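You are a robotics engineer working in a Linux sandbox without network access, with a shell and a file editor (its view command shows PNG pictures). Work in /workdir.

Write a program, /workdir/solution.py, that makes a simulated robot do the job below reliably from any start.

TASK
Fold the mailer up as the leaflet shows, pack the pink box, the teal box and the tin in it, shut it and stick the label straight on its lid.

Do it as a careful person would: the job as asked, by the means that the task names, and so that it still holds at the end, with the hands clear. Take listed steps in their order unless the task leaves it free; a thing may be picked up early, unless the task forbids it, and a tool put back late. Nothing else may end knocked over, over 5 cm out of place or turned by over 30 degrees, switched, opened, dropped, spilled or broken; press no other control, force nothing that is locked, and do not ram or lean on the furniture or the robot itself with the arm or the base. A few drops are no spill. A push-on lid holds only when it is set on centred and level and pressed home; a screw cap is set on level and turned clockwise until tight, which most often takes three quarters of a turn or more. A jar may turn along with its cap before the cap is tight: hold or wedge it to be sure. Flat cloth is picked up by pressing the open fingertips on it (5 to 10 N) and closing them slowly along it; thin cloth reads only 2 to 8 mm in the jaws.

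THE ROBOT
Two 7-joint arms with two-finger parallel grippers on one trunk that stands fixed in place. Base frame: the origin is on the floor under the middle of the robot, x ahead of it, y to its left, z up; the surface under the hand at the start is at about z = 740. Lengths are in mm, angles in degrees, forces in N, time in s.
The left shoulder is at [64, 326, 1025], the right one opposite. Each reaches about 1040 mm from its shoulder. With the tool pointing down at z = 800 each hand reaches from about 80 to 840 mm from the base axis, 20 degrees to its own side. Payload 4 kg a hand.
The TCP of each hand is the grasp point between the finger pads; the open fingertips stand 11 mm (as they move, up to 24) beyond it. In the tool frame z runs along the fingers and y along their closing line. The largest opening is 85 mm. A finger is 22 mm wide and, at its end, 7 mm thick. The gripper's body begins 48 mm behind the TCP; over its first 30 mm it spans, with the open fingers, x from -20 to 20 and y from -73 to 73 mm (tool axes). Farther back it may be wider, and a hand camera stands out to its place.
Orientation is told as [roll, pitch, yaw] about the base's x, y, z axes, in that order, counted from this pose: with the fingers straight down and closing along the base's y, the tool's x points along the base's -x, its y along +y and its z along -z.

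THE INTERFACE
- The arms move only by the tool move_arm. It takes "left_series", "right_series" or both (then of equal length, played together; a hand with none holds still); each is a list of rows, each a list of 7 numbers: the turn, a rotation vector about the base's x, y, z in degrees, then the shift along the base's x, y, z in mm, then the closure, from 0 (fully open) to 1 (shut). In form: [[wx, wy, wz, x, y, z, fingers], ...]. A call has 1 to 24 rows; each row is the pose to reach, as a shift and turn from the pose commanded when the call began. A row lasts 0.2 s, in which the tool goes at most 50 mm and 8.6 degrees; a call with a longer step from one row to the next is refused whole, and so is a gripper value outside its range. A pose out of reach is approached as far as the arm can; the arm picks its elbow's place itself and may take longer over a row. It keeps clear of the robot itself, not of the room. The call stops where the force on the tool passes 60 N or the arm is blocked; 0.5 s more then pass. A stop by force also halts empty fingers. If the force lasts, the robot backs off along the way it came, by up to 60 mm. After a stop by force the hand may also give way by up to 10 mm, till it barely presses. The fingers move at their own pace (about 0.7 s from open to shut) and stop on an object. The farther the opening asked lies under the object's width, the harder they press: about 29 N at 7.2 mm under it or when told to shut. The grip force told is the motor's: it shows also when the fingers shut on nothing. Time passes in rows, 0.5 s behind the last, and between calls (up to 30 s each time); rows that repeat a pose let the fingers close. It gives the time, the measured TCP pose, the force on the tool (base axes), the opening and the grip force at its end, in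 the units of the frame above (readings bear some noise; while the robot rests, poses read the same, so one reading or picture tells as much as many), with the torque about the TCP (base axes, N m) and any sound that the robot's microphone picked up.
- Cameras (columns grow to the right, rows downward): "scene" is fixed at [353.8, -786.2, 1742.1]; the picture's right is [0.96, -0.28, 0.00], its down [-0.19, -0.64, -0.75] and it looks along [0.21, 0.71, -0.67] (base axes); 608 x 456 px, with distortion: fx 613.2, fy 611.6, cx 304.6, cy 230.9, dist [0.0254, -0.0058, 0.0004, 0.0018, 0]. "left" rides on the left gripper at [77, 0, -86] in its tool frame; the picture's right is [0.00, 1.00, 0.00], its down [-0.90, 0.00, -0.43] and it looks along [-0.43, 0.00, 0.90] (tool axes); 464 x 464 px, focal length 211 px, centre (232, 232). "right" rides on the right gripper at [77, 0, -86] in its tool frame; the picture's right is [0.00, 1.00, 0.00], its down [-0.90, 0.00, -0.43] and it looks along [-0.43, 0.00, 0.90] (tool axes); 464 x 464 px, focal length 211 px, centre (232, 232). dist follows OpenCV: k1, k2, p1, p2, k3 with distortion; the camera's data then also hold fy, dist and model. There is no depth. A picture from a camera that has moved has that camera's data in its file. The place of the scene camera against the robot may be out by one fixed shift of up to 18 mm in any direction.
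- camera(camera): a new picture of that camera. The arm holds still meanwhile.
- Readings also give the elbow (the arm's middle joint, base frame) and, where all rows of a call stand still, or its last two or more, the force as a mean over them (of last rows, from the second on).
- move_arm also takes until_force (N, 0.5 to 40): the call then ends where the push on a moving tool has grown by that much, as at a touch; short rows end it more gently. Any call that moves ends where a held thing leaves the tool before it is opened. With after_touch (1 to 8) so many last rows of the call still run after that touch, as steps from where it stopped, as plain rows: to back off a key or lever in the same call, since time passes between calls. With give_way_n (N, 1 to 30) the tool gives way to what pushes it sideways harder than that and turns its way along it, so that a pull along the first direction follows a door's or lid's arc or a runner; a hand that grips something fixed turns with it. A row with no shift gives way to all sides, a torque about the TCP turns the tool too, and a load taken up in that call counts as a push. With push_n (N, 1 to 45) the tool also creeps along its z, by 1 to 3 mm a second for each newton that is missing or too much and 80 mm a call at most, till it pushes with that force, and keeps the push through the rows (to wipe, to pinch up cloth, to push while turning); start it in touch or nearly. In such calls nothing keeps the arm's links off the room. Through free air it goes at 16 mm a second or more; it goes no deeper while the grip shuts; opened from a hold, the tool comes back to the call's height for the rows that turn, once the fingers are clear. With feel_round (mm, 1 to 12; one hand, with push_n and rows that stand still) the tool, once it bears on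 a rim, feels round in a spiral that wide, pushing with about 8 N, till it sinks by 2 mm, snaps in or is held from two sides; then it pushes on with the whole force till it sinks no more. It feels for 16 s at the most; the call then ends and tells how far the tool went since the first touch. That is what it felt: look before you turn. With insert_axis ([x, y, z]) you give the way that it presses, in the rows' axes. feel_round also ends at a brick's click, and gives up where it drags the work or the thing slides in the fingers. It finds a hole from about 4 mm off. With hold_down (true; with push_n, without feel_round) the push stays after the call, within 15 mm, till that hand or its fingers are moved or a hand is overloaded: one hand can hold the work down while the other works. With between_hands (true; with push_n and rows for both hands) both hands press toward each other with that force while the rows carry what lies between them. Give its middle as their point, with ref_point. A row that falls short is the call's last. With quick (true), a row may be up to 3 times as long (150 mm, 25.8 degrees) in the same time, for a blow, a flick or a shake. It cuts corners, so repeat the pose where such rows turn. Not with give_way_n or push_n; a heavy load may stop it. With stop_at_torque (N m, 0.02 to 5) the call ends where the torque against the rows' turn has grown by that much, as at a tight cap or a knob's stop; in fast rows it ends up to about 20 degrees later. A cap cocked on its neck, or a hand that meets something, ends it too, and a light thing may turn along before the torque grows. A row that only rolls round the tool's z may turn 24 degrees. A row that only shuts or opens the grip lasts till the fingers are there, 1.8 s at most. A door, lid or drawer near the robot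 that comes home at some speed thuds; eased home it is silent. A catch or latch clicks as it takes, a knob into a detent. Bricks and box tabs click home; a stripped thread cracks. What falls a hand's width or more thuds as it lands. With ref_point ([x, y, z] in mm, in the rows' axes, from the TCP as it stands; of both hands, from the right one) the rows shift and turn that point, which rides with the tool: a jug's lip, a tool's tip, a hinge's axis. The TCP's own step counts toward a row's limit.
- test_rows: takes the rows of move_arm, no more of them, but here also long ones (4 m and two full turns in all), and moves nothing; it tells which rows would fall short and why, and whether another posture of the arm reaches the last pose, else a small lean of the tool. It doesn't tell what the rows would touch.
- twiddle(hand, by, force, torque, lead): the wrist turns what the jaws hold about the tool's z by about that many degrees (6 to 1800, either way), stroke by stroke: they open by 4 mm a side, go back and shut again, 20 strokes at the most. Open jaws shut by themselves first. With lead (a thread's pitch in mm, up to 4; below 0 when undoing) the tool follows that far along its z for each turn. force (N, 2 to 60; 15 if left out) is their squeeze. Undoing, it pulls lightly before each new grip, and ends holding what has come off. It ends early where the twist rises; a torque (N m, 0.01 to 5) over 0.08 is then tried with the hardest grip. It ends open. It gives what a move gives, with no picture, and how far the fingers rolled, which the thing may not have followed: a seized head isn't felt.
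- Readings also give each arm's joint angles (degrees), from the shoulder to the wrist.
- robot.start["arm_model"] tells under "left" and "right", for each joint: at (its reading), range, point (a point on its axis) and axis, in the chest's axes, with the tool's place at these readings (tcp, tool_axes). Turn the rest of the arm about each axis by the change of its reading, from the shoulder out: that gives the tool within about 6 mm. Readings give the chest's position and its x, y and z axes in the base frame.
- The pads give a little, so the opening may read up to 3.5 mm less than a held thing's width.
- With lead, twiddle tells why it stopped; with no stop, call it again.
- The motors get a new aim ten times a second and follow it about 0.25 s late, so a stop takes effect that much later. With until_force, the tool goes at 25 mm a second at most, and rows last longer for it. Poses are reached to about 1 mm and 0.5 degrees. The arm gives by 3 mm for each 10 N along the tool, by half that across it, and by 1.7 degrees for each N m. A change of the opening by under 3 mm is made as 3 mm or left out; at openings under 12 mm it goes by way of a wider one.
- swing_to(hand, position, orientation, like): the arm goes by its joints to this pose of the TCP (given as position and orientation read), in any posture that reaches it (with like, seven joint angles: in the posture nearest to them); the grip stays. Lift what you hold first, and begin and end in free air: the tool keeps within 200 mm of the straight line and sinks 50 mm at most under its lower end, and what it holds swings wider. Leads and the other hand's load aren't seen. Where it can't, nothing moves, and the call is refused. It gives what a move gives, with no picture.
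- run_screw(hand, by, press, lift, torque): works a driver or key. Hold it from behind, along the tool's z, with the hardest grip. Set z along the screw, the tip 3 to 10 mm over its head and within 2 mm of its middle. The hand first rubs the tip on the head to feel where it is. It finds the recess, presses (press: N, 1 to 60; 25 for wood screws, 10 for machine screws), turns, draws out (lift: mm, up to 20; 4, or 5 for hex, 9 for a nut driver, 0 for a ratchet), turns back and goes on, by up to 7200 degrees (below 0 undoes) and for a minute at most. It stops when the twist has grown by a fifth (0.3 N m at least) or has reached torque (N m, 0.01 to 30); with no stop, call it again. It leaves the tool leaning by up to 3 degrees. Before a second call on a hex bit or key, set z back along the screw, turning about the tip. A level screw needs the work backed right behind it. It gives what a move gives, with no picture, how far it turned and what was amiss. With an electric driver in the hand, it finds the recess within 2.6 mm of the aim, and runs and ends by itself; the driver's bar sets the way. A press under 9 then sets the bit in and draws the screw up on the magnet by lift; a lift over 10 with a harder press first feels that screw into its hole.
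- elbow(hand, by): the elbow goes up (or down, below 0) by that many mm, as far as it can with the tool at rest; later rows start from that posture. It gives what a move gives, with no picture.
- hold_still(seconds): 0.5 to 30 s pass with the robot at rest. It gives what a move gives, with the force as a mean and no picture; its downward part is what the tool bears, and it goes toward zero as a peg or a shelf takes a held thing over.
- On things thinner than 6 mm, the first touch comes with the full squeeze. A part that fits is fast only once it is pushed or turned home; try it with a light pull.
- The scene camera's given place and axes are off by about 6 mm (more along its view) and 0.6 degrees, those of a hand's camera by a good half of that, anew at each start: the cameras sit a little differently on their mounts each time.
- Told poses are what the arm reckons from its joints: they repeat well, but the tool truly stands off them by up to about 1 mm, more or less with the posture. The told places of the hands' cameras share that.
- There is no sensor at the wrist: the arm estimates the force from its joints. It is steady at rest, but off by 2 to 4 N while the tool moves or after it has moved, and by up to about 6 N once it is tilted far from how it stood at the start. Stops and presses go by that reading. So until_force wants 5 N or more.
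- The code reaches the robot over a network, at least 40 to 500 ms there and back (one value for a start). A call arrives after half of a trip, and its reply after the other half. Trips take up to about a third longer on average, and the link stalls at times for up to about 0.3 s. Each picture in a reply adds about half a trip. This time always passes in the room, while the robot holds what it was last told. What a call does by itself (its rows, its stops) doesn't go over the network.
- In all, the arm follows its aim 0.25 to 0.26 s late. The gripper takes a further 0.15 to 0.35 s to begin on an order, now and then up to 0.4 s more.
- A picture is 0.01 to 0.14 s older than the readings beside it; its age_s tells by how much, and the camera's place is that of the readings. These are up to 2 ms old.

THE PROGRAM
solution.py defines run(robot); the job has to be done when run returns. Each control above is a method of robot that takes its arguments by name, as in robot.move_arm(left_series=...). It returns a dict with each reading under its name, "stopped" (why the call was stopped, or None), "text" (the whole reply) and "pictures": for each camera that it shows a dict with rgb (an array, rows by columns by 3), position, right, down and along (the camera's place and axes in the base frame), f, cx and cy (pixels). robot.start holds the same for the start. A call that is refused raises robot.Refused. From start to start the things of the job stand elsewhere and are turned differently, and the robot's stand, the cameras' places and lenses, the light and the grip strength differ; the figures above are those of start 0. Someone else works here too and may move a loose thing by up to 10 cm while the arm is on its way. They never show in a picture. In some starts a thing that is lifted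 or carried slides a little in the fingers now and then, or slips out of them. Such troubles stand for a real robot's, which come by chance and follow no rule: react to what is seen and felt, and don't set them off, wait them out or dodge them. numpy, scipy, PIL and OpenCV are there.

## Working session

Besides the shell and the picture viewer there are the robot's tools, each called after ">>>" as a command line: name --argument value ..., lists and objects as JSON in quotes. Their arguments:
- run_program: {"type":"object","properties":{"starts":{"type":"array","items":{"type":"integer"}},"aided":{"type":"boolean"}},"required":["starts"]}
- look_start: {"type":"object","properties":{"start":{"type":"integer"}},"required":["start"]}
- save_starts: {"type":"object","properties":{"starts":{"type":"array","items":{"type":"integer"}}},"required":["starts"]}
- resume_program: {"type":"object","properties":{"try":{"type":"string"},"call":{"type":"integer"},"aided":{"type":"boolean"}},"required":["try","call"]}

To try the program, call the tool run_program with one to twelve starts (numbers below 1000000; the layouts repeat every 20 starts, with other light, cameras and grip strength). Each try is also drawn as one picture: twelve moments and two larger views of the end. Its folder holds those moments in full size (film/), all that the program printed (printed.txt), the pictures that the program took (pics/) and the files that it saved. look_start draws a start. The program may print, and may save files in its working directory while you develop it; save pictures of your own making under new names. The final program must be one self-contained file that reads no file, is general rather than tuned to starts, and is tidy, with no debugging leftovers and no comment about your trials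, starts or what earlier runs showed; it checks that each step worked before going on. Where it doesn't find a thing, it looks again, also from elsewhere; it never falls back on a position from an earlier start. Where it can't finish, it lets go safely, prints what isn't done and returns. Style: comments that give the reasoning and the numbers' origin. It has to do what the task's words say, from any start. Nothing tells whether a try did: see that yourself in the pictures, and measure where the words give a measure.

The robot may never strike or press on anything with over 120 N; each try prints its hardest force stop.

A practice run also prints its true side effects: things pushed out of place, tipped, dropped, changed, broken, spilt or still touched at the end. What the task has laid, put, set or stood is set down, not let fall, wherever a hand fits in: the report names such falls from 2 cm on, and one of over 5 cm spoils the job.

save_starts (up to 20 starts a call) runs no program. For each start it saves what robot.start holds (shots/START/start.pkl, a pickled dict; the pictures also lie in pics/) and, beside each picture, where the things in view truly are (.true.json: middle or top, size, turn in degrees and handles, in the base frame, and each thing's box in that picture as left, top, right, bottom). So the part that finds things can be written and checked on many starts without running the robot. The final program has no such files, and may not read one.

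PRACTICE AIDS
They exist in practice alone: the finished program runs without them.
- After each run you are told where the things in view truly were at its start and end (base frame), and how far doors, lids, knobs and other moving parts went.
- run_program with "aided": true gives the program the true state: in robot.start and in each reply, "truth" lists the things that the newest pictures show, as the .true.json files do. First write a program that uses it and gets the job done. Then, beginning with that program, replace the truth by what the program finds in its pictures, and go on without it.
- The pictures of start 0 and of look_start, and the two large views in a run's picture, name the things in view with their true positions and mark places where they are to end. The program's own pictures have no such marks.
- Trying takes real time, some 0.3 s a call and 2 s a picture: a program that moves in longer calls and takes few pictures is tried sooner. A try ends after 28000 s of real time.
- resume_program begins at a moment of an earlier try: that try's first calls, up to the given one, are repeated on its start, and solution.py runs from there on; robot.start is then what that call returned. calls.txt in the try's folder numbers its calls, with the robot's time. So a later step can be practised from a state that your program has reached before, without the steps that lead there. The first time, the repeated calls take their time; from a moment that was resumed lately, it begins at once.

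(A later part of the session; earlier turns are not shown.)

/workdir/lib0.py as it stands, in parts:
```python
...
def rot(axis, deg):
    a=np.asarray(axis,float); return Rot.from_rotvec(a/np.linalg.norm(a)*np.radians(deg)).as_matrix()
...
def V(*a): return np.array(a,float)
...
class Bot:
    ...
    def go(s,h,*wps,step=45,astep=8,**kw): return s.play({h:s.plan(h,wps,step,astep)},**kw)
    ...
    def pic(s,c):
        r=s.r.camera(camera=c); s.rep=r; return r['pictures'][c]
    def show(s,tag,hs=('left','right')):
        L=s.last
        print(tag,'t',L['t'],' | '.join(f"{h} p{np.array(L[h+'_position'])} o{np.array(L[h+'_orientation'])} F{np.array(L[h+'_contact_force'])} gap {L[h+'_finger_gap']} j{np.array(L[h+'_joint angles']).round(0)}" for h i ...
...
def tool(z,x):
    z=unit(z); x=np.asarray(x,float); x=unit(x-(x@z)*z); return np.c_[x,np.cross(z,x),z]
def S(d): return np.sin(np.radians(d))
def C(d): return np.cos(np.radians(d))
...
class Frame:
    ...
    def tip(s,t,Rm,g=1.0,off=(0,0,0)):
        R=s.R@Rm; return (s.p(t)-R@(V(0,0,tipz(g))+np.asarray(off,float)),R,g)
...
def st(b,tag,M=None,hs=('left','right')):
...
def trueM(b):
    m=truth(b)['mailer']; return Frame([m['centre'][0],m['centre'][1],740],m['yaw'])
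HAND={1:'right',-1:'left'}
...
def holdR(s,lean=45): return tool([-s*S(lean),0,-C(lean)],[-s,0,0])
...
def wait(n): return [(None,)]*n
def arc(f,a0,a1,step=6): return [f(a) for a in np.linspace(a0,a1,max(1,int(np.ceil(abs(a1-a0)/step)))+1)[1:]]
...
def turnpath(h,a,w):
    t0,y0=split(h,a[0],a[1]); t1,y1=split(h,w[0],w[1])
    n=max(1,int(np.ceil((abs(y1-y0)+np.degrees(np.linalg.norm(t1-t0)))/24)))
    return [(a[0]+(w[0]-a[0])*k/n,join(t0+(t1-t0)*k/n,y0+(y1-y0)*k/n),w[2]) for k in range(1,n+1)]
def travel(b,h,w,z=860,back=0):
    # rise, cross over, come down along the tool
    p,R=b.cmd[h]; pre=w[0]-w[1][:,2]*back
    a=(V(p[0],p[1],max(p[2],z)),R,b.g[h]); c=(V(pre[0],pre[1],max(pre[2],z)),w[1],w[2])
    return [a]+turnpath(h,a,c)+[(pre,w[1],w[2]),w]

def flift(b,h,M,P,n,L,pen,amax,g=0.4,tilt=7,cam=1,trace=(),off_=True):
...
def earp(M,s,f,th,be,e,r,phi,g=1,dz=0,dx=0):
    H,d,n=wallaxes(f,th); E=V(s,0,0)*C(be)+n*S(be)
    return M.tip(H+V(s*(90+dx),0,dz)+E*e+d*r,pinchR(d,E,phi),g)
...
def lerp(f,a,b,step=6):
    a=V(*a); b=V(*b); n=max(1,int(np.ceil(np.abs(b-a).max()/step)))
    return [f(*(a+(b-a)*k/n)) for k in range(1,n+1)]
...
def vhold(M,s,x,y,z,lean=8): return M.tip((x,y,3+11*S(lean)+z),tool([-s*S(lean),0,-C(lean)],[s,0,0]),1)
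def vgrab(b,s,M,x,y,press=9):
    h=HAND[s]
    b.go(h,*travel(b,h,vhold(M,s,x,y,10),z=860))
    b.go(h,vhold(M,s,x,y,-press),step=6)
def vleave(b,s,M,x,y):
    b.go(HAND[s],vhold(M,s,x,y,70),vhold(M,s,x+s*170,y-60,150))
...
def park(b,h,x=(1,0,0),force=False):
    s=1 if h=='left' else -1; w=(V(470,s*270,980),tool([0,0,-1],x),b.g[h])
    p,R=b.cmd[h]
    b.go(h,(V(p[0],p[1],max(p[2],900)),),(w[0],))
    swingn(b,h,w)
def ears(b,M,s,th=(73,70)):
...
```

>>> resume_program --try "026_start18" --call 65 --aided true

```text
start 18: the program ran to its end; ended at 220 s after 17 calls; force stops 0; side effects: rp mailer is still touched; picture: runs/028_start18/film.png
truly, at the start (base frame, mm): mailer middle [630.0, -2.0, 741.0], turned -86.0 degrees; pink box middle [584.0, 373.0, 752.0], turned -131.0 degrees; mailer inside top [634.0, -2.0, 743.0], turned -86.0 degrees; teal box middle [775.0, 326.0, 752.0], turned -16.0 degrees; tin middle [676.0, 306.0, 750.0], turned -158.0 degrees; label middle [673.0, -331.0, 816.0], turned -74.0 degrees; mailer right front ear middle [565.0, -118.0, 741.0], turned to -0.0 degrees (shut 90.0, open 0.0); mailer left inner wall middle [618.0, 170.0, 741.0], turned to 0.0 degrees (shut 90.0, open 0.0); mailer left front ear middle [550.0, 103.0, 741.0], turned to -0.0 degrees (shut 90.0, open 0.0); mailer left wall top middle [620.0, 143.0, 741.0], turned to 0.0 degrees (shut 90.0, open 0.0); mailer front wall middle [556.0, -7.0, 741.0], turned to 0.0 degrees (shut 90.0, open 0.0); mailer left outer wall middle [622.0, 115.0, 741.0], turned to -0.0 degrees (shut 90.0, open 0.0); mailer right outer wall middle [638.0, -120.0, 741.0], turned to -0.0 degrees (shut 90.0, open 0.0); mailer right wall top middle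 [640.0, -148.0, 741.0], turned to 0.0 degrees (shut 90.0, open 0.0); mailer right inner wall middle [642.0, -175.0, 741.0], turned to 0.0 degrees (shut 90.0, open 0.0); mailer left back ear middle [695.0, 114.0, 741.0], turned to 0.0 degrees (shut 90.0, open 0.0)
truly, at the end (base frame, mm): mailer middle [566.0, -10.0, 741.0], turned -94.0 degrees; pink box middle [584.0, 373.0, 752.0], turned -131.0 degrees; mailer inside top [570.0, -11.0, 743.0], turned -94.0 degrees; teal box middle [775.0, 326.0, 752.0], turned -16.0 degrees; tin middle [676.0, 306.0, 750.0], turned -158.0 degrees; label middle [673.0, -331.0, 816.0], turned -74.0 degrees; mailer left inner wall middle [573.0, 93.0, 799.0], turned to 62.2 degrees (shut 90.0, open 0.0); mailer right outer wall middle [558.0, -128.0, 742.0], turned to 0.3 degrees (shut 90.0, open 0.0); mailer right back ear middle [618.0, -125.0, 762.0], turned to -0.2 degrees (shut 90.0, open 0.0); mailer right front ear middle [499.0, -117.0, 762.0], turned to -0.1 degrees (shut 90.0, open 0.0); mailer left wall top middle [574.0, 113.0, 784.0], turned to 34.4 degrees (shut 90.0, open 0.0); mailer right wall top middle [556.0, -156.0, 742.0], turned to -0.0 degrees (shut 90.0, open 0.0); mailer back wall middle [627.0, -14.0, 763.0], turned to 62.7 degrees (shut 90.0, open 0.0); mailer front wall middle [506.0, -6.0, 763.0], turned to 65.0 degrees (shut 90.0, open 0.0); mailer left front ear middle [531.0, 90.0, 771.0], turned to 68.6 degrees (shut 90.0, open 0.0); mailer left outer wall middle [573.0, 98.0, 761.0], turned to 52.1 degrees (shut 90.0, open 0.0)
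truly, parts that move: mailer right front ear turns from 90 (shut) to 0 (open) degrees: -0 at the start, -0.1 to -0 on the way, -0.1 at the end; mailer left inner wall turns from 90 (shut) to 0 (open) degrees: 0 at the start, 0 to 111 on the way, 62.2 at the end; mailer left front ear turns from 90 (shut) to 0 (open) degrees: -0 at the start, -0 to 110.4 on the way, 68.6 at the end; mailer left wall top turns from 90 (shut) to 0 (open) degrees: 0 at the start, 0 to 70.5 on the way, 34.4 at the end; mailer front wall turns from 90 (shut) to 0 (open) degrees: 0 at the start, 0 to 67.1 on the way, 65 at the end; mailer left outer wall turns from 90 (shut) to 0 (open) degrees: -0 at the start, -0 to 98.2 on the way, 52.1 at the end; mailer right outer wall turns from 90 (shut) to 0 (open) degrees: -0 at the start, -0 to 0.3 on the way, 0.3 at the end; mailer right wall top turns from 90 (shut) to 0 (open) degrees: 0 at the start, 0 to 0 on the way, -0 at the end
beside t195 M[565, -12, 741],-94,0 FW=67 BW=64 |l [-226.3   -0.7   33.4] F[0. 3. 0.]
90 t200 M[565, -12, 741],-94,0 FW=67 BW=63 lFE=87 lOW=85 lWT=7 lIW=6 |l [-128.    -0.7   82.1] F[ 1.  3. -0.]
(76, 87, 25) t202 M[565, -12, 741],-94,0 BW=63 lFE=104 lBE=102 lOW=96 lWT=12 lIW=9 |l [-103.    -0.1   78.5] F[-2.  3.  0.]
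(60, 76, 25) t203 M[565, -12, 741],-94,0 BW=63 lFE=109 lBE=107 lOW=98 lWT=29 lIW=13 |l [-86.6  -0.1  67.9] F[-1.  3.  1.]
(53, 66, 22) t204 M[565, -12, 741],-94,0 BW=63 lFE=110 lBE=109 lOW=98 lWT=45 lIW=13 |l [-80.5  -0.4  60.1] F[-2.  3.  3.]
(56, 56, 18) t206 M[565, -12, 741],-94,0 BW=62 lFE=101 lBE=100 lOW=92 lWT=66 lIW=15 |l [-83.6  -1.   51.9] F[-0.  3.  3.]
(58, 46, 12) t207 M[565, -12, 741],-94,0 BW=62 lFE=96 lBE=96 lOW=89 lWT=70 lIW=32 |l [-86.7  -1.9  44.2] F[0. 1. 2.]
(60, 36, 6) t208 M[565, -12, 741],-94,0 BW=62 lFE=96 lBE=96 lOW=90 lWT=65 lIW=54 |l [-88.9  -2.3  38.5] F[-0.  2.  4.]
(61, 23, 0) t209 M[565, -12, 741],-94,0 BW=62 lFE=91 lBE=91 lOW=88 lWT=59 lIW=79 |l [-90.3  -3.5  27.6] F[1. 3. 3.]
w40 t211 M[565, -12, 741],-94,0 BW=62 lFE=88 lBE=88 lOW=88 lWT=56 lIW=92 |l [-86.8  -3.1  23.5] F[4. 3. 1.]
40.8 2.1
w28 t213 M[566, -11, 741],-94,0 BW=62 lFE=88 lBE=88 lOW=88 lWT=53 lIW=99 |l [-85.4  -3.   22.9] F[5. 2. 1.]
29.1 3.0
w18 t215 M[566, -10, 741],-94,0 BW=62 lFE=89 lBE=89 lOW=89 lWT=49 lIW=107 |l [-85.6  -2.5  22.7] F[4. 2. 1.]
23.2 11.5
w0 t216 M[566, -10, 741],-94,0 BW=63 lFE=89 lBE=89 lOW=89 lWT=46 lIW=111 |l [-86.1  -2.7  22.8] F[5. 1. 2.]
22.0 18.0
off t220 M[566, -10, 741],-94,0 FW=65 BW=63 lFE=69 lOW=52 lWT=34 lIW=62 |l [-90.   -3.1  92.4] F[-0.  3.  0.]
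```

```bash
cd /workdir; cat >> lib0.py <<'E'
def owpush(b,M,s,th0=33):
    h=HAND[s]; R=holdR(s,35)
    P=lambda u,z=38:M.tip((s*(u+9),0,z-6),R,1)
    b.go(h,*travel(b,h,P(195,42),z=860))
    b.go(h,P(130,42),P(87,42),step=10); st(b,'owpush',M,[h])
    b.go(h,P(140,45),P(200,110),step=20); st(b,' off',M,[])
def owlift(b,M,s):
    h=HAND[s]; n=V(s,0,0); tilt=7; g=0.4
    RR=tool(-n*S(tilt)+V(0,0,-C(tilt)),-s*np.cross([0,0,-1],n))
    sg=np.sign(RR[:,1]@n); off=(0,sg*85*(1-g)/2,0); z0=7*S(tilt)
    T=lambda u,z: M.tip(V(s*(93.5+u),-24,z),RR,g,off)
    r=lambda a:np.interp(a,[0,70,90],[96,96,84])
    A=lambda a:T(r(a)*C(a),z0-1+r(a)*S(a)+3*min(1,a/10))
    b.go(h,*travel(b,h,T(109,8),z=830))
    b.go(h,T(108,z0-1),T(96,z0-1),step=3)
    b.go(h,*arc(A,0,80,5)); st(b,'80',M,[h])
    b.go(h,*arc(A,80,106,5)); st(b,'106',M,[h])
    b.go(h,T(0,90),T(0,125),step=10); st(b,'off',M,[])
def presspose(M,s,u,y,z,w,tau,lean=10):
    R=rot([1,0,0],tau)@tool([-s*S(lean),0,-C(lean)],[s,0,0])
    return M.tip((s*u,y,z),R,1-w/85)
E
cat > exp/e22.py <<'E'
def run(robot):
    b=Bot(robot); M=Frame([565,-12.2,740],-93.7)
    b.cmd['right']=vhold(M,1,60,0,-12)[:2]; b.g['right']=1
    owpush(b,M,-1)
    vleave(b,1,M,60,0); park(b,'right'); park(b,'left')
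    b.pic('scene')
    vgrab(b,-1,M,70,0,12); st(b,'hold',M,['left'])
    ears(b,M,1)
    owlift(b,M,1)
    park(b,'right'); b.pic('scene'); st(b,'end',M)
E
cat lib0.py kin0.py exp/e22.py > solution.py
```

```text
(no output)
```

>>> resume_program --try "026_start18" --call 65 --aided true

```text
start 18: the program crashed; ended at 257 s after 24 calls; force stops 0; side effects: rp mailer is still touched; picture: runs/029_start18/film.png
truly, at the start (base frame, mm): mailer middle [630.0, -2.0, 741.0], turned -86.0 degrees; pink box middle [584.0, 373.0, 752.0], turned -131.0 degrees; mailer inside top [634.0, -2.0, 743.0], turned -86.0 degrees; teal box middle [775.0, 326.0, 752.0], turned -16.0 degrees; tin middle [676.0, 306.0, 750.0], turned -158.0 degrees; label middle [673.0, -331.0, 816.0], turned -74.0 degrees; mailer right front ear middle [565.0, -118.0, 741.0], turned to -0.0 degrees (shut 90.0, open 0.0); mailer left inner wall middle [618.0, 170.0, 741.0], turned to 0.0 degrees (shut 90.0, open 0.0); mailer left front ear middle [550.0, 103.0, 741.0], turned to -0.0 degrees (shut 90.0, open 0.0); mailer left wall top middle [620.0, 143.0, 741.0], turned to 0.0 degrees (shut 90.0, open 0.0); mailer front wall middle [556.0, -7.0, 741.0], turned to 0.0 degrees (shut 90.0, open 0.0); mailer left outer wall middle [622.0, 115.0, 741.0], turned to -0.0 degrees (shut 90.0, open 0.0); mailer right outer wall middle [638.0, -120.0, 741.0], turned to -0.0 degrees (shut 90.0, open 0.0); mailer right wall top middle [640.0, -148.0, 741.0], turned to 0.0 degrees (shut 90.0, open 0.0); mailer right inner wall middle [642.0, -175.0, 741.0], turned to 0.0 degrees (shut 90.0, open 0.0); mailer left back ear middle [695.0, 114.0, 741.0], turned to 0.0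 degrees (shut 90.0, open 0.0)
truly, at the end (base frame, mm): mailer middle [573.0, -9.0, 741.0], turned -93.0 degrees; pink box middle [584.0, 373.0, 752.0], turned -131.0 degrees; mailer inside top [577.0, -9.0, 743.0], turned -93.0 degrees; teal box middle [775.0, 326.0, 752.0], turned -16.0 degrees; tin middle [676.0, 306.0, 750.0], turned -158.0 degrees; label middle [673.0, -331.0, 816.0], turned -74.0 degrees; mailer right front ear middle [529.0, -105.0, 770.0], turned to 66.5 degrees (shut 90.0, open 0.0); mailer right back ear middle [609.0, -112.0, 769.0], turned to 56.8 degrees (shut 90.0, open 0.0); mailer right outer wall middle [567.0, -127.0, 743.0], turned to 3.7 degrees (shut 90.0, open 0.0); mailer back wall middle [631.0, -12.0, 764.0], turned to 68.8 degrees (shut 90.0, open 0.0); mailer front wall middle [515.0, -6.0, 764.0], turned to 70.3 degrees (shut 90.0, open 0.0); mailer right wall top middle [565.0, -155.0, 745.0], turned to -0.7 degrees (shut 90.0, open 0.0); mailer right lid wing middle [652.0, -113.0, 833.0], turned to 1.3 degrees (shut 90.0, open 0.0); mailer right inner wall middle [564.0, -181.0, 746.0], turned to -1.4 degrees (shut 90.0, open 0.0); mailer lid middle [657.0, -13.0, 832.0], turned to 0.2 degrees (shut 90.0, open 0.0); mailer left front ear middle [539.0, 91.0, 770.0], turned to 66.2 degrees (shut 90.0, open 0.0)
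truly, parts that move: mailer right front ear turns from 90 (shut) to 0 (open) degrees: -0 at the start, -0.1 to 131.7 on the way, 66.5 at the end; mailer left inner wall turns from 90 (shut) to 0 (open) degrees: 0 at the start, -9.7 to 0.2 on the way, -9.6 at the end; mailer left front ear turns from 90 (shut) to 0 (open) degrees: -0 at the start, -0 to 88.3 on the way, 66.2 at the end; mailer left wall top turns from 90 (shut) to 0 (open) degrees: 0 at the start, -5.2 to 0 on the way, -5.2 at the end; mailer front wall turns from 90 (shut) to 0 (open) degrees: 0 at the start, 0 to 73.4 on the way, 70.3 at the end; mailer left outer wall turns from 90 (shut) to 0 (open) degrees: -0 at the start, -0 to 87.6 on the way, 42.5 at the end; mailer right outer wall turns from 90 (shut) to 0 (open) degrees: -0 at the start, -0 to 3.7 on the way, 3.7 at the end; mailer right wall top turns from 90 (shut) to 0 (open) degrees: 0 at the start, -0.7 to 0 on the way, -0.7 at the end
  66. -22.]
hold t223 M[567, -21, 741],-94,0 FW=66 BW=63 lFE=66 |l [71.3  1.4  3.9] F[-4. -3. 15.]
ear t231 M[573, -16, 741],-98,0 FW=73 BW=63 lFE=66 rFE=132 |r [ 79.7 -24.6  23.7] F[7. 5. 2.]
 off t234 M[573, -16, 741],-98,0 FW=70 BW=63 lFE=66 rFE=67
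ear t240 M[571, -10, 741],-93,0 FW=70 BW=78 lBE=66 rFE=66 rBE=110 rWG=1 |r [85.4 27.7 22.1] F[18.  1.  3.]
 off t244 M[570, -12, 741],-93,0 FW=70 BW=70 lFE=66 rFE=66 rBE=57 rWG=1
  NOTE right hand out of reach, approached as far as the arm can: row 14 (row 14: the arm would meet the other arm; short by 5.0 mm and 0.0 degrees)
80 t254 M[572, -10, 741],-93,0 FW=70 BW=69 lFE=66 rFE=66 rBE=57 rOW=4 rWT=-1 rIW=-1 rWG=1 |r [116.9 -25.1  88. ] F[17. -3. -6.]
  NOTE right hand out of reach, approached as far as the arm can: row 1 (row 1: the arm would meet the other arm; short by 35.0 mm and 1.0 degrees)
106 t255 M[573, -9, 741],-93,0 FW=70 BW=69 lFE=66 rFE=66 rBE=57 rOW=4 rWT=-1 rIW=-1 rWG=1 |r [113.6 -24.   88.8] F[20. -2. -5.]
  NOTE right hand out of reach, approached as far as the arm can: row 1 (row 1: the arm would meet the other arm; short by 9.0 mm and 0.0 degrees)
off t256 M[573, -9, 741],-93,0 FW=70 BW=69 lFE=66 rFE=66 rBE=57 rOW=4 rWT=-1 rIW=-1 rWG=1
  NOTE right hand out of reach, approached as far as the arm can: row 1 (row 1: the arm would meet the other arm; short by 25.0 mm and 0.0 degrees)
Traceback (most recent call last):
  File "solution.py", line 291, in run
    park(b,'right'); b.pic('scene'); st(b,'end',M)
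    ~~~~^^^^^^^^^^^
  File "solution.py", line 201, in park
    swingn(b,h,w)
    ~~~~~~^^^^^^^
  File "solution.py", line 281, in swingn
    b.swing(h,w[0],w[1],q); print('swing',h,None if q is None else np.round(q),np.round(b.last[h+'_joint angles']))
    ~~~~~~~^^^^^^^^^^^^^^^
  File "solution.py", line 60, in swing
    s.last=s.r.swing_to(hand=h,position=[float(x) for x in p],orientation=[float(x) for x in R2rpy(R)],**kw); s.sync(h)
           ~~~~~~~~~~~~^^^^^^^^^^^^^^^^^^^^^^^^^^^^^^^^^^^^^^^^^^^^^^^^^^^^^^^^^^^^^^^^^^^^^^^^^^^^^^^^^^^^^
Refused: it found no way there; nothing moved
```

```bash
cd /workdir; head -8 runs/029_start18/printed.txt | cut -c1-220; sed -n 64,75p runs/029_start18/calls.txt
```

```text
owpush t200 M[567, -21, 741],-94,0 FW=66 BW=63 lFE=88 lBE=88 lOW=88 lWT=-5 lIW=-10 |l [-96.5   0.8  36.6] F[-2.  3.  1.]
 off t203 M[567, -21, 741],-94,0 FW=66 BW=63 lIW=-10
swing right [-18.  22. -37.  96.  14.  66. -22.] [-17.  22. -35.  96.  13.  66. -21.]
swing left [-18.  22. -37.  96.  14.  66. -22.] [-18.  22. -37.  96.  14.  66. -22.]
hold t223 M[567, -21, 741],-94,0 FW=66 BW=63 lFE=66 |l [71.3  1.4  3.9] F[-4. -3. 15.]
ear t231 M[573, -16, 741],-98,0 FW=73 BW=63 lFE=66 rFE=132 |r [ 79.7 -24.6  23.7] F[7. 5. 2.]
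 off t234 M[573, -16, 741],-98,0 FW=70 BW=63 lFE=66 rFE=67
ear t240 M[571, -10, 741],-93,0 FW=70 BW=78 lBE=66 rFE=66 rBE=110 rWG=1 |r [85.4 27.7 22.1] F[18.  1.  3.]
64 191.9 s move_arm
65 192.9 s move_arm
66 197.4 s move_arm
67 200.5 s move_arm
68 202.7 s move_arm
69 204.9 s move_arm
70 206.3 s move_arm
71 210.4 s swing_to
72 212.1 s move_arm
73 217.8 s swing_to
74 218.0 s camera
75 221.9 s move_arm
```

```bash
cd /workdir; cat > exp/e22.py <<'E'
def run(robot):
    b=Bot(robot); M=Frame([565,-12.2,740],-93.7)
    b.cmd['right']=vhold(M,1,60,0,-12)[:2]; b.g['right']=1; st(b,'start',M)
    owlift(b,M,-1)
    vleave(b,1,M,60,0); park(b,'right'); park(b,'left')
    b.pic('scene')
    vgrab(b,-1,M,-65,0,12); st(b,'hold',M,['left'])
    ears(b,M,1)
    owlift(b,M,1)
    park(b,'right'); b.pic('scene'); st(b,'end',M)
E
cat lib0.py kin0.py exp/e22.py > solution.py
```

```text
(no output)
```

>>> resume_program --try "026_start18" --call 58 --aided true

```text
start 18: the program ran to its end; ended at 250 s after 27 calls; force stops 0; side effects: rp mailer is still touched; picture: runs/030_start18/film.png
truly, at the start (base frame, mm): mailer middle [630.0, -2.0, 741.0], turned -86.0 degrees; pink box middle [584.0, 373.0, 752.0], turned -131.0 degrees; mailer inside top [634.0, -2.0, 743.0], turned -86.0 degrees; teal box middle [775.0, 326.0, 752.0], turned -16.0 degrees; tin middle [676.0, 306.0, 750.0], turned -158.0 degrees; label middle [673.0, -331.0, 816.0], turned -74.0 degrees; mailer right front ear middle [565.0, -118.0, 741.0], turned to -0.0 degrees (shut 90.0, open 0.0); mailer left inner wall middle [618.0, 170.0, 741.0], turned to 0.0 degrees (shut 90.0, open 0.0); mailer left front ear middle [550.0, 103.0, 741.0], turned to -0.0 degrees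 (shut 90.0, open 0.0); mailer left wall top middle [620.0, 143.0, 741.0], turned to 0.0 degrees (shut 90.0, open 0.0); mailer front wall middle [556.0, -7.0, 741.0], turned to 0.0 degrees (shut 90.0, open 0.0); mailer left outer wall middle [622.0, 115.0, 741.0], turned to -0.0 degrees (shut 90.0, open 0.0); mailer right outer wall middle [638.0, -120.0, 741.0], turned to -0.0 degrees (shut 90.0, open 0.0); mailer right wall top middle [640.0, -148.0, 741.0], turned to 0.0 degrees (shut 90.0, open 0.0); mailer right inner wall middle [642.0, -175.0, 741.0], turned to 0.0 degrees (shut 90.0, open 0.0); mailer left back ear middle [695.0, 114.0, 741.0], turned to 0.0 degrees (shut 90.0, open 0.0)
truly, at the end (base frame, mm): mailer middle [557.0, -9.0, 741.0], turned -102.0 degrees; pink box middle [584.0, 373.0, 752.0], turned -131.0 degrees; mailer inside top [561.0, -10.0, 743.0], turned -102.0 degrees; teal box middle [775.0, 326.0, 752.0], turned -16.0 degrees; tin middle [676.0, 306.0, 750.0], turned -158.0 degrees; label middle [673.0, -331.0, 816.0], turned -74.0 degrees; mailer left outer wall middle [580.0, 101.0, 757.0], turned to 38.9 degrees (shut 90.0, open 0.0); mailer left front ear middle [538.0, 96.0, 770.0], turned to 66.2 degrees (shut 90.0, open 0.0); mailer left back ear middle [627.0, 77.0, 772.0], turned to 65.9 degrees (shut 90.0, open 0.0); mailer left wall top middle [585.0, 122.0, 775.0], turned to 0.8 degrees (shut 90.0, open 0.0); mailer left inner wall middle [589.0, 142.0, 792.0], turned to 1.0 degrees (shut 90.0, open 0.0); mailer front wall middle [499.0, 4.0, 764.0], turned to 67.2 degrees (shut 90.0, open 0.0); mailer back wall middle [622.0, -23.0, 759.0], turned to 46.8 degrees (shut 90.0, open 0.0); mailer left lid wing middle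 [691.0, 64.0, 813.0], turned to -0.2 degrees (shut 90.0, open 0.0); mailer lid middle [670.0, -33.0, 812.0], turned to 0.1 degrees (shut 90.0, open 0.0); mailer right front ear middle [498.0, -94.0, 771.0], turned to 72.9 degrees (shut 90.0, open 0.0)
truly, parts that move: mailer right front ear turns from 90 (shut) to 0 (open) degrees: -0 at the start, -0.1 to 144.9 on the way, 72.9 at the end; mailer left inner wall turns from 90 (shut) to 0 (open) degrees: 0 at the start, 0 to 9.2 on the way, 1 at the end; mailer left front ear turns from 90 (shut) to 0 (open) degrees: -0 at the start, -0 to 131.9 on the way, 66.2 at the end; mailer left wall top turns from 90 (shut) to 0 (open) degrees: 0 at the start, 0 to 11.5 on the way, 0.8 at the end; mailer front wall turns from 90 (shut) to 0 (open) degrees: 0 at the start, 0 to 73.3 on the way, 67.2 at the end; mailer left outer wall turns from 90 (shut) to 0 (open) degrees: -0 at the start, -0 to 96.8 on the way, 38.9 at the end; mailer right outer wall turns from 90 (shut) to 0 (open) degrees: -0 at the start, -0 to 0.3 on the way, 0.3 at the end; mailer right wall top turns from 90 (shut) to 0 (open) degrees: 0 at the start, 0 to 0 on the way, -0 at the end
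start t179 M[564, -12, 741],-94,0 FW=70 BW=66 lBE=66 |l [-161.9   39.6   87.9] F[0. 3. 1.] |r [60.3  1.2  3.9] F[ 2. -2. 20.]
80 t190 M[565, -12, 741],-94,0 FW=67 BW=64 lFE=81 lOW=73 lWT=9 lIW=8 |l [-84.8 -23.9  95.5] F[-2.  1.  2.]
106 t192 M[565, -12, 741],-94,0 FW=67 BW=64 lFE=107 lOW=97 lWT=12 lIW=9 |l [-46.  -24.3  87.3] F[-1.  2.  0.]
off t194 M[565, -12, 741],-94,0 FW=66 BW=64 lFE=66 lIW=1
swing right [-18.  22. -37.  96.  14.  66. -22.] [-17.  22. -35.  96.  14.  66. -21.]
swing left [-18.  22. -37.  96.  14.  66. -22.] [-17.  22. -34.  96.  13.  66. -21.]
hold t212 M[565, -13, 741],-94,0 FW=66 BW=64 lFE=66 lBE=66 lOW=46 lWT=1 lIW=1 |l [-65.2   0.2   3.6] F[-1. -5. 17.]
ear t220 M[570, -14, 741],-92,0 FW=69 BW=64 lFE=66 lBE=66 lOW=39 lWT=1 lIW=1 rFE=145 |r [ 77.5 -27.3  22.3] F[ 1.  5. -0.]
 off t223 M[570, -14, 741],-92,0 FW=67 BW=64 lFE=66 lBE=66 lOW=39 lWT=1 lIW=1 rFE=73
ear t229 M[556, -8, 741],-102,0 lFE=66 lBE=66 lOW=39 lWT=1 lIW=1 rFE=73 rBE=-1 |r [76.7 26.1 22. ] F[-1.  4. -0.]
 off t232 M[557, -8, 741],-102,0 FW=67 BW=47 lFE=66 lBE=66 lOW=39 lWT=1 lIW=1 rBE=-1
80 t243 M[557, -9, 741],-102,0 FW=67 BW=47 lFE=66 lBE=66 lOW=39 lWT=1 lIW=1 rFE=73 rBE=-1 |r [ 84.5 -24.6  94.1] F[1. 1. 0.]
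106 t245 M[557, -9, 741],-102,0 FW=67 BW=47 lFE=66 lBE=66 lOW=39 lWT=1 lIW=1 rFE=73 |r [ 45.5 -24.4  86.3] F[2. 1. 1.]
off t247 M[557, -9, 741],-102,0 FW=67 BW=47 lFE=66 lBE=66 lOW=39 lWT=1 lIW=1 rFE=73
swing right [-18.  22. -37.  96.  14.  66. -22.] [-17.  22. -35.  96.  14.  66. -21.]
end t250 M[557, -9, 741],-102,0 FW=67 BW=47 lFE=66 lBE=66 lOW=39 lWT=1 lIW=1 rFE=73 |l [-66.2   3.4   3.7] F[-2. -0. 16.] |r [263.2 -77.8 219.2] F[-0. -0. -0.]
```

```bash
cd /workdir; cat > exp/e23.py <<'E'
def run(robot):
    b=Bot(robot); b.pic('scene'); M=trueM(b); st(b,'start',M)
    park(b,'left')
    vgrab(b,1,M,70,25,12); st(b,'hold',M,['right'])
    h='left'; R=tool([0.15,S(15),-C(15)],[-1,0,0])
    def P(a,r=38,o=9): return M.tip((-45,-49.5-r*C(a)-o*S(a)**2,1.5+r*S(a)+3),R,1)
    b.go(h,*travel(b,h,M.tip((-45,-95,38),R,1),z=850))
    a0=60
    for a in (120,135,145,155,165,175,185):
        b.go(h,*arc(P,a0,a,6)); a0=a; st(b,'a%d'%a,M,[h])
    b.go(h,*arc(P,185,60,8)); b.pic('scene'); st(b,'back',M,[h])
    b.go(h,*arc(P,60,185,8)); b.last=robot.hold_still(seconds=25); st(b,'held',M,[h])
    b.go(h,*arc(P,185,60,8)); b.pic('scene'); st(b,'back',M,[h])
E
cat lib0.py kin0.py exp/e23.py > solution.py
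```

```text
(no output)
```

>>> resume_program --try "023_start18" --call 29 --aided true

```text
start 18: the program ran to its end; ended at 147 s after 19 calls; force stops 0; side effects: rp mailer is still touched; picture: runs/031_start18/film.png
truly, at the start (base frame, mm): mailer middle [630.0, -2.0, 741.0], turned -86.0 degrees; pink box middle [584.0, 373.0, 752.0], turned -131.0 degrees; mailer inside top [634.0, -2.0, 743.0], turned -86.0 degrees; teal box middle [775.0, 326.0, 752.0], turned -16.0 degrees; tin middle [676.0, 306.0, 750.0], turned -158.0 degrees; label middle [673.0, -331.0, 816.0], turned -74.0 degrees; mailer right front ear middle [565.0, -118.0, 741.0], turned to -0.0 degrees (shut 90.0, open 0.0); mailer left inner wall middle [618.0, 170.0, 741.0], turned to 0.0 degrees (shut 90.0, open 0.0); mailer left front ear middle [550.0, 103.0, 741.0], turned to -0.0 degrees (shut 90.0, open 0.0); mailer left wall top middle [620.0, 143.0, 741.0], turned to 0.0 degrees (shut 90.0, open 0.0); mailer front wall middle [556.0, -7.0, 741.0], turned to 0.0 degrees (shut 90.0, open 0.0); mailer left outer wall middle [622.0, 115.0, 741.0], turned to -0.0 degrees (shut 90.0, open 0.0); mailer right outer wall middle [638.0, -120.0, 741.0], turned to -0.0 degrees (shut 90.0, open 0.0); mailer right wall top middle [640.0, -148.0, 741.0], turned to 0.0 degrees (shut 90.0, open 0.0); mailer right inner wall middle [642.0, -175.0, 741.0], turned to 0.0 degrees (shut 90.0, open 0.0); mailer left back ear middle [695.0, 114.0, 741.0], turned to 0.0 degrees (shut 90.0, open 0.0)
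truly, at the end (base frame, mm): mailer middle [576.0, -4.0, 741.0], turned -91.0 degrees; pink box middle [584.0, 373.0, 752.0], turned -131.0 degrees; mailer inside top [580.0, -4.0, 743.0], turned -91.0 degrees; teal box middle [775.0, 326.0, 752.0], turned -16.0 degrees; tin middle [676.0, 306.0, 750.0], turned -158.0 degrees; label middle [673.0, -331.0, 816.0], turned -74.0 degrees; mailer right outer wall middle [573.0, -122.0, 742.0], turned to 0.2 degrees (shut 90.0, open 0.0); mailer right back ear middle [646.0, -117.0, 742.0], turned to 0.3 degrees (shut 90.0, open 0.0); mailer front wall middle [529.0, -3.0, 766.0], turned to 96.5 degrees (shut 90.0, open 0.0); mailer left front ear middle [517.0, 102.0, 766.0], turned to -44.8 degrees (shut 90.0, open 0.0); mailer right wall top middle [572.0, -150.0, 742.0], turned to 0.0 degrees (shut 90.0, open 0.0); mailer right front ear middle [511.0, -107.0, 766.0], turned to -45.4 degrees (shut 90.0, open 0.0); mailer back wall middle [650.0, -6.0, 741.0], turned to 0.0 degrees (shut 90.0, open 0.0); mailer right inner wall middle [572.0, -177.0, 742.0], turned to -0.0 degrees (shut 90.0, open 0.0); mailer left outer wall middle [579.0, 114.0, 742.0], turned to 0.2 degrees (shut 90.0, open 0.0); mailer right lid wing middle [721.0, -107.0, 742.0], turned to 0.2 degrees (shut 90.0, open 0.0)
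truly, parts that move: mailer right front ear turns from 90 (shut) to 0 (open) degrees: -0 at the start, -78.9 to -0 on the way, -45.4 at the end; mailer left inner wall turns from 90 (shut) to 0 (open) degrees: 0 at the start, 0 to 0 on the way, -0 at the end; mailer left front ear turns from 90 (shut) to 0 (open) degrees: -0 at the start, -78.9 to 5.6 on the way, -44.8 at the end; mailer left wall top turns from 90 (shut) to 0 (open) degrees: 0 at the start, 0 to 0.9 on the way, 0.9 at the end; mailer front wall turns from 90 (shut) to 0 (open) degrees: 0 at the start, 0 to 161.2 on the way, 96.5 at the end; mailer left outer wall turns from 90 (shut) to 0 (open) degrees: -0 at the start, -0.7 to 0.5 on the way, 0.2 at the end; mailer right outer wall turns from 90 (shut) to 0 (open) degrees: -0 at the start, -0 to 0.3 on the way, 0.2 at the end; mailer right wall top turns from 90 (shut) to 0 (open) degrees: 0 at the start, 0 to 0 on the way, 0 at the end
start t80 M[570, -4, 742],-90,0 FW=74 lFE=6 lOW=0 |l [-141.2  -65.7   72.7] F[ 2.  4. -0.] |r [212.4 -55.4 154.8] F[-1.  0.  1.]
swing left [-18.  22. -37.  96.  14.  66. -22.] [-17.  22. -35.  96.  14.  66. -21.]
hold t96 M[570, -4, 741],-89,0 FW=74 |r [69.6 25.3  3.6] F[ 2. -6. 20.]
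a120 t103 M[571, -4, 742],-90,0 FW=115 lFE=5 lOW=-1 lWT=1 |l [-45.1 -37.8  39.2] F[ 1. -1.  4.]
a135 t104 M[571, -4, 741],-90,0 FW=131 lWT=1 |l [-45.2 -27.6  32.4] F[-0.  1.  4.]
a145 t105 M[572, -4, 741],-90,0 FW=137 lFE=-4 lWT=1 rFE=-4 |l [-44.7 -21.8  29.8] F[ 0. -2.  7.]
a155 t106 M[573, -4, 741],-90,0 FW=143 lFE=-18 lWT=1 rFE=-17 |l [-44.9 -18.5  26.5] F[-2. -4. 11.]
a165 t107 M[573, -4, 741],-91,0 FW=149 lFE=-37 lWT=1 rFE=-35 |l [-44.8 -15.3  22.9] F[-1. -5. 15.]
a175 t108 M[573, -4, 741],-91,0 FW=160 lFE=-73 lWT=1 rFE=-73 |l [-44.9 -11.9  16.7] F[-2. -4. 15.]
a185 t109 M[573, -4, 741],-91,0 FW=161 lFE=-79 lWT=1 rFE=-79 |l [-44.6 -11.5  15.5] F[-4. -8. 25.]
back t113 M[573, -4, 741],-91,0 FW=90 lFE=-38 rFE=-39 |l [-45.  -75.2  38.3] F[-0.  3. -0.]
held t143 M[576, -4, 741],-91,0 FW=161 lFE=-79 lWT=1 rFE=-79 |l [-44.5 -11.3  14.5] F[-4. -6. 24.]
back t147 M[576, -4, 741],-91,0 FW=96 lFE=-45 rFE=-45 |l [-45.3 -75.1  37.3] F[-1.  3.  0.]
```

```bash
cd /workdir; cat >> lib0.py <<'E'
def pushpose(M,f,th,down,x=30,r=37,back=0):
    R=tool([0,-f*S(8),-C(8)],[0,f,0])
    return M.tip((x,f*(49.5+r*C(th)+1.5*S(th)+back),1.5+r*S(th)-1.5*C(th)-down),R,1,(-11,0,0))
def raise_wall2(b,M,f,lift=True,holds=(2,)):
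    s=-1; h='left'; hy=-18 if f>0 else -10
    vgrab(b,1,M,45,hy); st(b,'hold',M,['right'])
    if lift: flift(b,h,M,(-133,f*69,0),(-1,0,0),43,5,80,cam=f)
    P=lambda th,be,**k:earp(M,s,f,th,be,17,21,68,**k)
    b.go(h,*travel(b,h,P(0,80,g=0.1,dx=4),z=810,back=35))
    b.go(h,P(0,80),*wait(3)); st(b,'pinch',M,[h]); print(b.last[h+'_finger_gap'])
    K=[(0,80),(5,65),(35,45),(65,20),(85,0)]
    b.go(h,*sum((lerp(P,a,c) for a,c in zip(K,K[1:])),[])); st(b,'up',M,[h])
    w=pushpose(M,f,90,-45,x=200,back=40)
    a=vhold(M,1,45,hy,70); c=vhold(M,1,215,-25,100)
    b.go('right',a,c,*turnpath('right',c,w))
    b.go(h,*arc(lambda a:P(a,0,dz=-1),85,124)); st(b,'over',M,[h])
    Q=lambda *a,**k:pushpose(M,f,*a,**k)
    b.go('right',Q(124,-40,back=25),Q(124,-6)); b.go('right',Q(124,4),step=4); st(b,'touch',M)
    w=P(124,0,g=0.85)
    b.go(h,w,*wait(3),(w[0]-w[1][:,2]*60+V(0,0,10),w[1],0.85),step=15); st(b,'letgo',M,['right'])
    D=lambda a:Q(a,np.interp(a,[100,124,132,150,161],[2,4,5,10,13]))
    b.go('right',*arc(D,124,161,3)); st(b,'down',M,['right'])
    for k,t in enumerate(holds):
        if k: b.go('right',*arc(D,90,161,4))
        b.last=b.r.hold_still(seconds=t); st(b,'held',M,['right'])
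        b.go('right',*arc(D,161,80,4)); st(b,'rest',M,[])
    b.go('right',Q(80,-40,back=40),Q(80,-80,x=200,back=40)); b.pic('scene'); st(b,'off',M,[])
E
cat > exp/e24.py <<'E'
def run(robot):
    b=Bot(robot); b.pic('scene'); M=Frame([630,-2,740],-86)
    vgrab(b,1,M,45,0); st(b,'hold',M,['right'])
    flift(b,'left',M,(-133,69,0),(-1,0,0),43,5,80,cam=1)
    def P(be,e=17,**k):
        w=earp(M,-1,1,0,be,e,22,90,**k); return w
    b.go('left',*travel(b,'left',P(80,g=0.1,dx=4),z=810,back=35)); b.show('',['left'])
    b.go('left',P(80),*wait(3)); st(b,'pinch',M,['left'])
    vleave(b,1,M,45,0)
    M=Frame([555,0,740],-90)
    b.go('left',P(80),step=15); st(b,'dragged',M,['left'])
    b.go('left',*arc(P,80,55),P(55,g=0.8),*wait(3),P(55,e=70,g=0.8)); b.pic('scene'); st(b,'left',M,['left'])
    raise_wall2(b,trueM(b),1,False)
    park(b,'left'); park(b,'right'); b.pic('scene')
    raise_wall2(b,trueM(b),-1)
    park(b,'left'); park(b,'right'); b.pic('scene'); st(b,'end',M,[])
E
cat lib0.py kin0.py exp/e24.py > solution.py
```

```text
(no output)
```

>>> resume_program --try "019_start18" --call 2 --aided true

```text
start 18: the program ran to its end; ended at 179 s after 60 calls; force stops 0; side effects: none; picture: runs/032_start18/film.png
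truly, at the start (base frame, mm): mailer middle [630.0, -2.0, 741.0], turned -86.0 degrees; pink box middle [584.0, 373.0, 752.0], turned -131.0 degrees; mailer inside top [634.0, -2.0, 743.0], turned -86.0 degrees; teal box middle [775.0, 326.0, 752.0], turned -16.0 degrees; tin middle [676.0, 306.0, 750.0], turned -158.0 degrees; label middle [673.0, -331.0, 816.0], turned -74.0 degrees; mailer right front ear middle [565.0, -118.0, 741.0], turned to -0.0 degrees (shut 90.0, open 0.0); mailer left inner wall middle [618.0, 170.0, 741.0], turned to 0.0 degrees (shut 90.0, open 0.0); mailer left front ear middle [550.0, 103.0, 741.0], turned to -0.0 degrees (shut 90.0, open 0.0); mailer left wall top middle [620.0, 143.0, 741.0], turned to 0.0 degrees (shut 90.0, open 0.0); mailer front wall middle [556.0, -7.0, 741.0], turned to 0.0 degrees (shut 90.0, open 0.0); mailer left outer wall middle [622.0, 115.0, 741.0], turned to -0.0 degrees (shut 90.0, open 0.0); mailer right outer wall middle [638.0, -120.0, 741.0], turned to -0.0 degrees (shut 90.0, open 0.0); mailer right wall top middle [640.0, -148.0, 741.0], turned to 0.0 degrees (shut 90.0, open 0.0); mailer right inner wall middle [642.0, -175.0, 741.0], turned to 0.0 degrees (shut 90.0, open 0.0); mailer left back ear middle [695.0, 114.0, 741.0], turned to 0.0 degrees (shut 90.0, open 0.0)
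truly, at the end (base frame, mm): mailer middle [492.0, 5.0, 741.0], turned -103.0 degrees; pink box middle [584.0, 373.0, 752.0], turned -131.0 degrees; mailer inside top [496.0, 4.0, 743.0], turned -103.0 degrees; teal box middle [775.0, 326.0, 752.0], turned -16.0 degrees; tin middle [676.0, 306.0, 750.0], turned -158.0 degrees; label middle [673.0, -331.0, 816.0], turned -74.0 degrees; mailer right lid wing middle [563.0, -113.0, 828.0], turned to 0.0 degrees (shut 90.0, open 0.0); mailer right inner wall middle [454.0, -163.0, 742.0], turned to 0.0 degrees (shut 90.0, open 0.0); mailer left inner wall middle [531.0, 174.0, 742.0], turned to -0.0 degrees (shut 90.0, open 0.0); mailer right back ear middle [526.0, -117.0, 762.0], turned to 0.1 degrees (shut 90.0, open 0.0); mailer right wall top middle [460.0, -137.0, 742.0], turned to 0.0 degrees (shut 90.0, open 0.0); mailer left wall top middle [525.0, 147.0, 742.0], turned to -0.0 degrees (shut 90.0, open 0.0); mailer left front ear middle [446.0, 130.0, 741.0], turned to -0.1 degrees (shut 90.0, open 0.0); mailer left lid wing middle [608.0, 81.0, 828.0], turned to 0.1 degrees (shut 90.0, open 0.0); mailer left outer wall middle [519.0, 120.0, 742.0], turned to 0.0 degrees (shut 90.0, open 0.0); mailer right outer wall middle [466.0, -110.0, 742.0], turned to 0.2 degrees (shut 90.0, open 0.0)
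truly, parts that move: mailer right front ear turns from 90 (shut) to 0 (open) degrees: -0 at the start, -0 to 0.4 on the way, 0.4 at the end; mailer left inner wall turns from 90 (shut) to 0 (open) degrees: 0 at the start, 0 to 0.2 on the way, -0 at the end; mailer left front ear turns from 90 (shut) to 0 (open) degrees: -0 at the start, -0.1 to 0.2 on the way, -0.1 at the end; mailer left wall top turns from 90 (shut) to 0 (open) degrees: 0 at the start, -0.1 to 0 on the way, -0 at the end; mailer front wall turns from 90 (shut) to 0 (open) degrees: 0 at the start, 0 to 0 on the way, 0 at the end; mailer left outer wall turns from 90 (shut) to 0 (open) degrees: -0 at the start, -0.2 to 0.1 on the way, 0 at the end; mailer right outer wall turns from 90 (shut) to 0 (open) degrees: -0 at the start, -0 to 0.5 on the way, 0.2 at the end; mailer right wall top turns from 90 (shut) to 0 (open) degrees: 0 at the start, 0 to 0 on the way, 0 at the end
 9.7   -0.2 -176.2] F[ 2.3  0.  -0.5] gap 76.5 j[ 14.  63.  -4.  53.  -7.  61. -16.]
pinch t36 M[632, -2, 741],-86,0 lBE=80 |l [-92.2  71.4  20.1] F[3. 0. 3.]
dragged t41 M[558, 0, 742],-90,0 lBE=80 |l [-93.   72.2  19.9] F[1. 5. 4.]
left t45 M[557, -2, 742],-90,0 lBE=44 |l [-130.5   71.5   58.9] F[ 2.  3. -0.]
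hold t50 M[557, -2, 741],-90,0 lBE=44 |r [ 45.6 -17.2   3.8] F[ 2. -4. 16.]
pinch t54 M[557, -1, 741],-90,0 lBE=80 |l [-93.4  70.   18.2] F[1. 2. 2.]
3.2
up t58 M[557, -1, 742],-90,0 BW=84 rOW=0 |l [-108.1   51.3   22.4] F[-0.  6. -1.]
over t65 M[557, -2, 742],-91,1 BW=123 lBE=1 |l [-106.3   38.9   19.5] F[-0.  4.  2.]
touch t68 M[556, -2, 742],-91,0 BW=123 lBE=1 |l [-106.9   38.3   18.6] F[2. 5. 2.] |r [30.4 42.4 28.3] F[0. 0. 3.]
letgo t71 M[545, 0, 741],-94,0 BW=102 LID=2 lBE=12 |r [30.5 41.8 28.4] F[-0. -0.  3.]
down t74 M[492, 4, 740],-102,15 BW=70 LID=2 lBE=14 |r [30.9 27.4  1.2] F[0. 0. 2.]
held t76 M[492, 4, 740],-102,15 BW=69 LID=2 lBE=14 |r [30.9 27.3  1.2] F[-0.  0.  2.]
rest t81 M[492, 4, 741],-103,4 BW=69 LID=2 lBE=14
off t83 M[492, 4, 741],-103,0 BW=66 lBE=14
swing left [-18.  22. -37.  96.  14.  66. -22.] [-17.  22. -35.  96.  14.  66. -22.]
swing right [-18.  22. -37.  96.  14.  66. -22.] [-17.  22. -35.  96.  14.  66. -21.]
hold t106 M[492, 4, 739],-102,21 BW=65 LID=1 |r [45.  -9.9 -5. ] F[-1. -0.  1.]
push t115 M[492, 4, 739],-102,20 BW=65 |l [-103.2  -69.2    3.2] F[-0.  0. -1.] |r [44.9 -9.8 -4.5] F[-1.  0.  1.]
 arc80 t119 M[492, 4, 739],-102,20 BW=65 lBE=14 |l [-71.6 -69.2  44.2] F[-0.  2.  1.]
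 off t120 M[492, 4, 739],-102,20 BW=65 lBE=14
pinch t125 M[491, 4, 739],-102,20 BW=65 |l [-94.  -70.9  19.2] F[-1.  4.  0.]
0.0
up t129 M[491, 4, 739],-102,20 BW=65 lBE=14 |l [-108.   -51.6   23.6] F[ 1.  5. -2.]
over t141 M[491, 4, 742],-103,0 lBE=14 |l [-108.3  -37.3   19.6] F[0. 3. 2.]
touch t145 M[491, 4, 742],-103,0 BW=62 lBE=14 |l [-108.4  -38.1   19.5] F[-0.  5. -0.] |r [ 30.5 -41.3  28.2] F[-2. -0.  2.]
letgo t148 M[492, 5, 741],-103,0 BW=62 lBE=14 |r [ 30.2 -40.4  28. ] F[ 0. -0.  1.]
down t151 M[492, 5, 741],-103,4 BW=62 lBE=14 |r [ 29.7 -25.9   0.9] F[ 0. -0.  2.]
held t154 M[492, 5, 741],-103,3 BW=62 lBE=14 |r [ 29.7 -25.9   1.2] F[-0. -0.  2.]
rest t159 M[492, 5, 741],-103,0 BW=62 lBE=14
off t161 M[492, 5, 741],-103,0 lBE=14
swing left [-18.  22. -37.  96.  14.  66. -22.] [-17.  22. -35.  96.  14.  66. -22.]
swing right [-18.  22. -37.  96.  14.  66. -22.] [-18.  22. -36.  96.  14.  66. -22.]
end t179 M[492, 5, 741],-103,0
```

```bash
cd /workdir; cat >> lib0.py <<'E'
def pushpose(M,f,th,down=0,x=-30,r=37,back=0,side=8):
    R=tool([-S(side),-f*S(8),-C(side)],[0,f,0])
    return M.tip((x,f*(49.5+r*C(th)+1.5*S(th)+back),1.5+r*S(th)-1.5*C(th)-down),R,1,(-11,0,0))
def raise_wall2(b,M,f,lift=True,holds=(2,)):
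    s=-1; h='left'; hy=-18 if f>0 else -16
    vgrab(b,1,M,45,hy); st(b,'hold',M,['right'])
    if lift: flift(b,h,M,(-133,f*69,0),(-1,0,0),43,5,80,cam=f)
    P=lambda th,be,**k:earp(M,s,f,th,be,17,21,68,**k)
    b.go(h,*travel(b,h,P(0,80,g=0.1,dx=4),z=810,back=35))
    b.go(h,P(0,80),*wait(3)); st(b,'pinch',M,[h]); print(b.last[h+'_finger_gap'])
    K=[(0,80),(5,65),(35,45),(65,20),(85,0)]
    b.go(h,*sum((lerp(P,a,c) for a,c in zip(K,K[1:])),[])); st(b,'up',M,[h])
    Q=lambda *a,**k:pushpose(M,f,*a,**k)
    w=Q(58,-10,x=170,r=165,back=25,side=30) if f>0 else Q(60,-50,x=100,r=42,back=25)
    a=vhold(M,1,45,hy,70); c=vhold(M,1,215,-25,120)
    b.go('right',a,c,*turnpath('right',c,w))
    b.go(h,*arc(lambda a:P(a,0,dz=-1),85,124)); st(b,'over',M,[h])
    w=P(69,0,g=0.8)
    b.go(h,*arc(lambda a:P(a,0),124,69),w,*wait(3),(w[0]-w[1][:,2]*60+V(0,0,10),w[1],0.8),step=15); st(b,'letgo',M,[])
    c=vhold(M,-1,-175,0,50,12)
    b.go(h,*turnpath(h,b.cmd[h],c),vhold(M,-1,-162,0,8,12)); b.go(h,vhold(M,-1,-162,0,-15,12),step=6); st(b,'hold',M,[h])
    if f>0:
        b.go('right',Q(58,x=20,r=165,back=25,side=30))
        b.go('right',*arc(lambda a:Q(a,x=20,r=165,side=30),58,130,5)); st(b,'swept',M,['right'])
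        b.go('right',*lerp(lambda a,r,x,sd:Q(a,0,x=x,r=r,side=sd),(130,165,20,30),(132,37,-30,8),10)); st(b,'slid',M,['right'])
    else:
        b.go('right',Q(60,-30,r=42,back=25),Q(60,r=42,back=25))
        b.go('right',*arc(lambda a:Q(a,r=np.interp(a,[90,130],[42,37])),60,132,5)); st(b,'swept',M,['right'])
    D=lambda a:Q(a,np.interp(a,[100,124,132,150,161],[1,2,3,10,13]))
    b.go('right',*arc(D,132,161,3)); st(b,'down',M,['right'])
    for k,t in enumerate(holds):
        if k: b.go('right',*arc(D,90,161,4))
        b.last=b.r.hold_still(seconds=t); st(b,'held',M,['right'])
        b.go('right',*arc(D,161,80,4)); st(b,'rest',M,[])
    b.go('right',Q(80,-40,back=40),Q(80,-80,x=200,back=40)); b.go(h,vhold(M,-1,-175,0,70,12)); b.pic('scene'); st(b,'off',M,[])
E
sed -n 12,24p runs/032_start18/calls.txt
cat > exp/e25.py <<'E'
def run(robot):
    b=Bot(robot); b.pic('scene'); M=trueM(b); st(b,'start',M)
    raise_wall2(b,M,1,False)
    park(b,'left'); park(b,'right'); b.pic('scene')
    raise_wall2(b,trueM(b),-1)
    park(b,'left'); park(b,'right'); b.pic('scene'); st(b,'end',M,[])
E
cat lib0.py kin0.py exp/e25.py > solution.py
```

```text
12 36.3 s move_arm
13 39.1 s move_arm
14 40.8 s move_arm
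15 44.8 s move_arm
16 45.0 s camera
17 48.3 s move_arm
18 49.8 s move_arm
19 52.5 s move_arm
20 54.0 s move_arm
21 58.1 s move_arm
22 63.1 s move_arm
23 65.2 s move_arm
24 66.8 s move_arm
```

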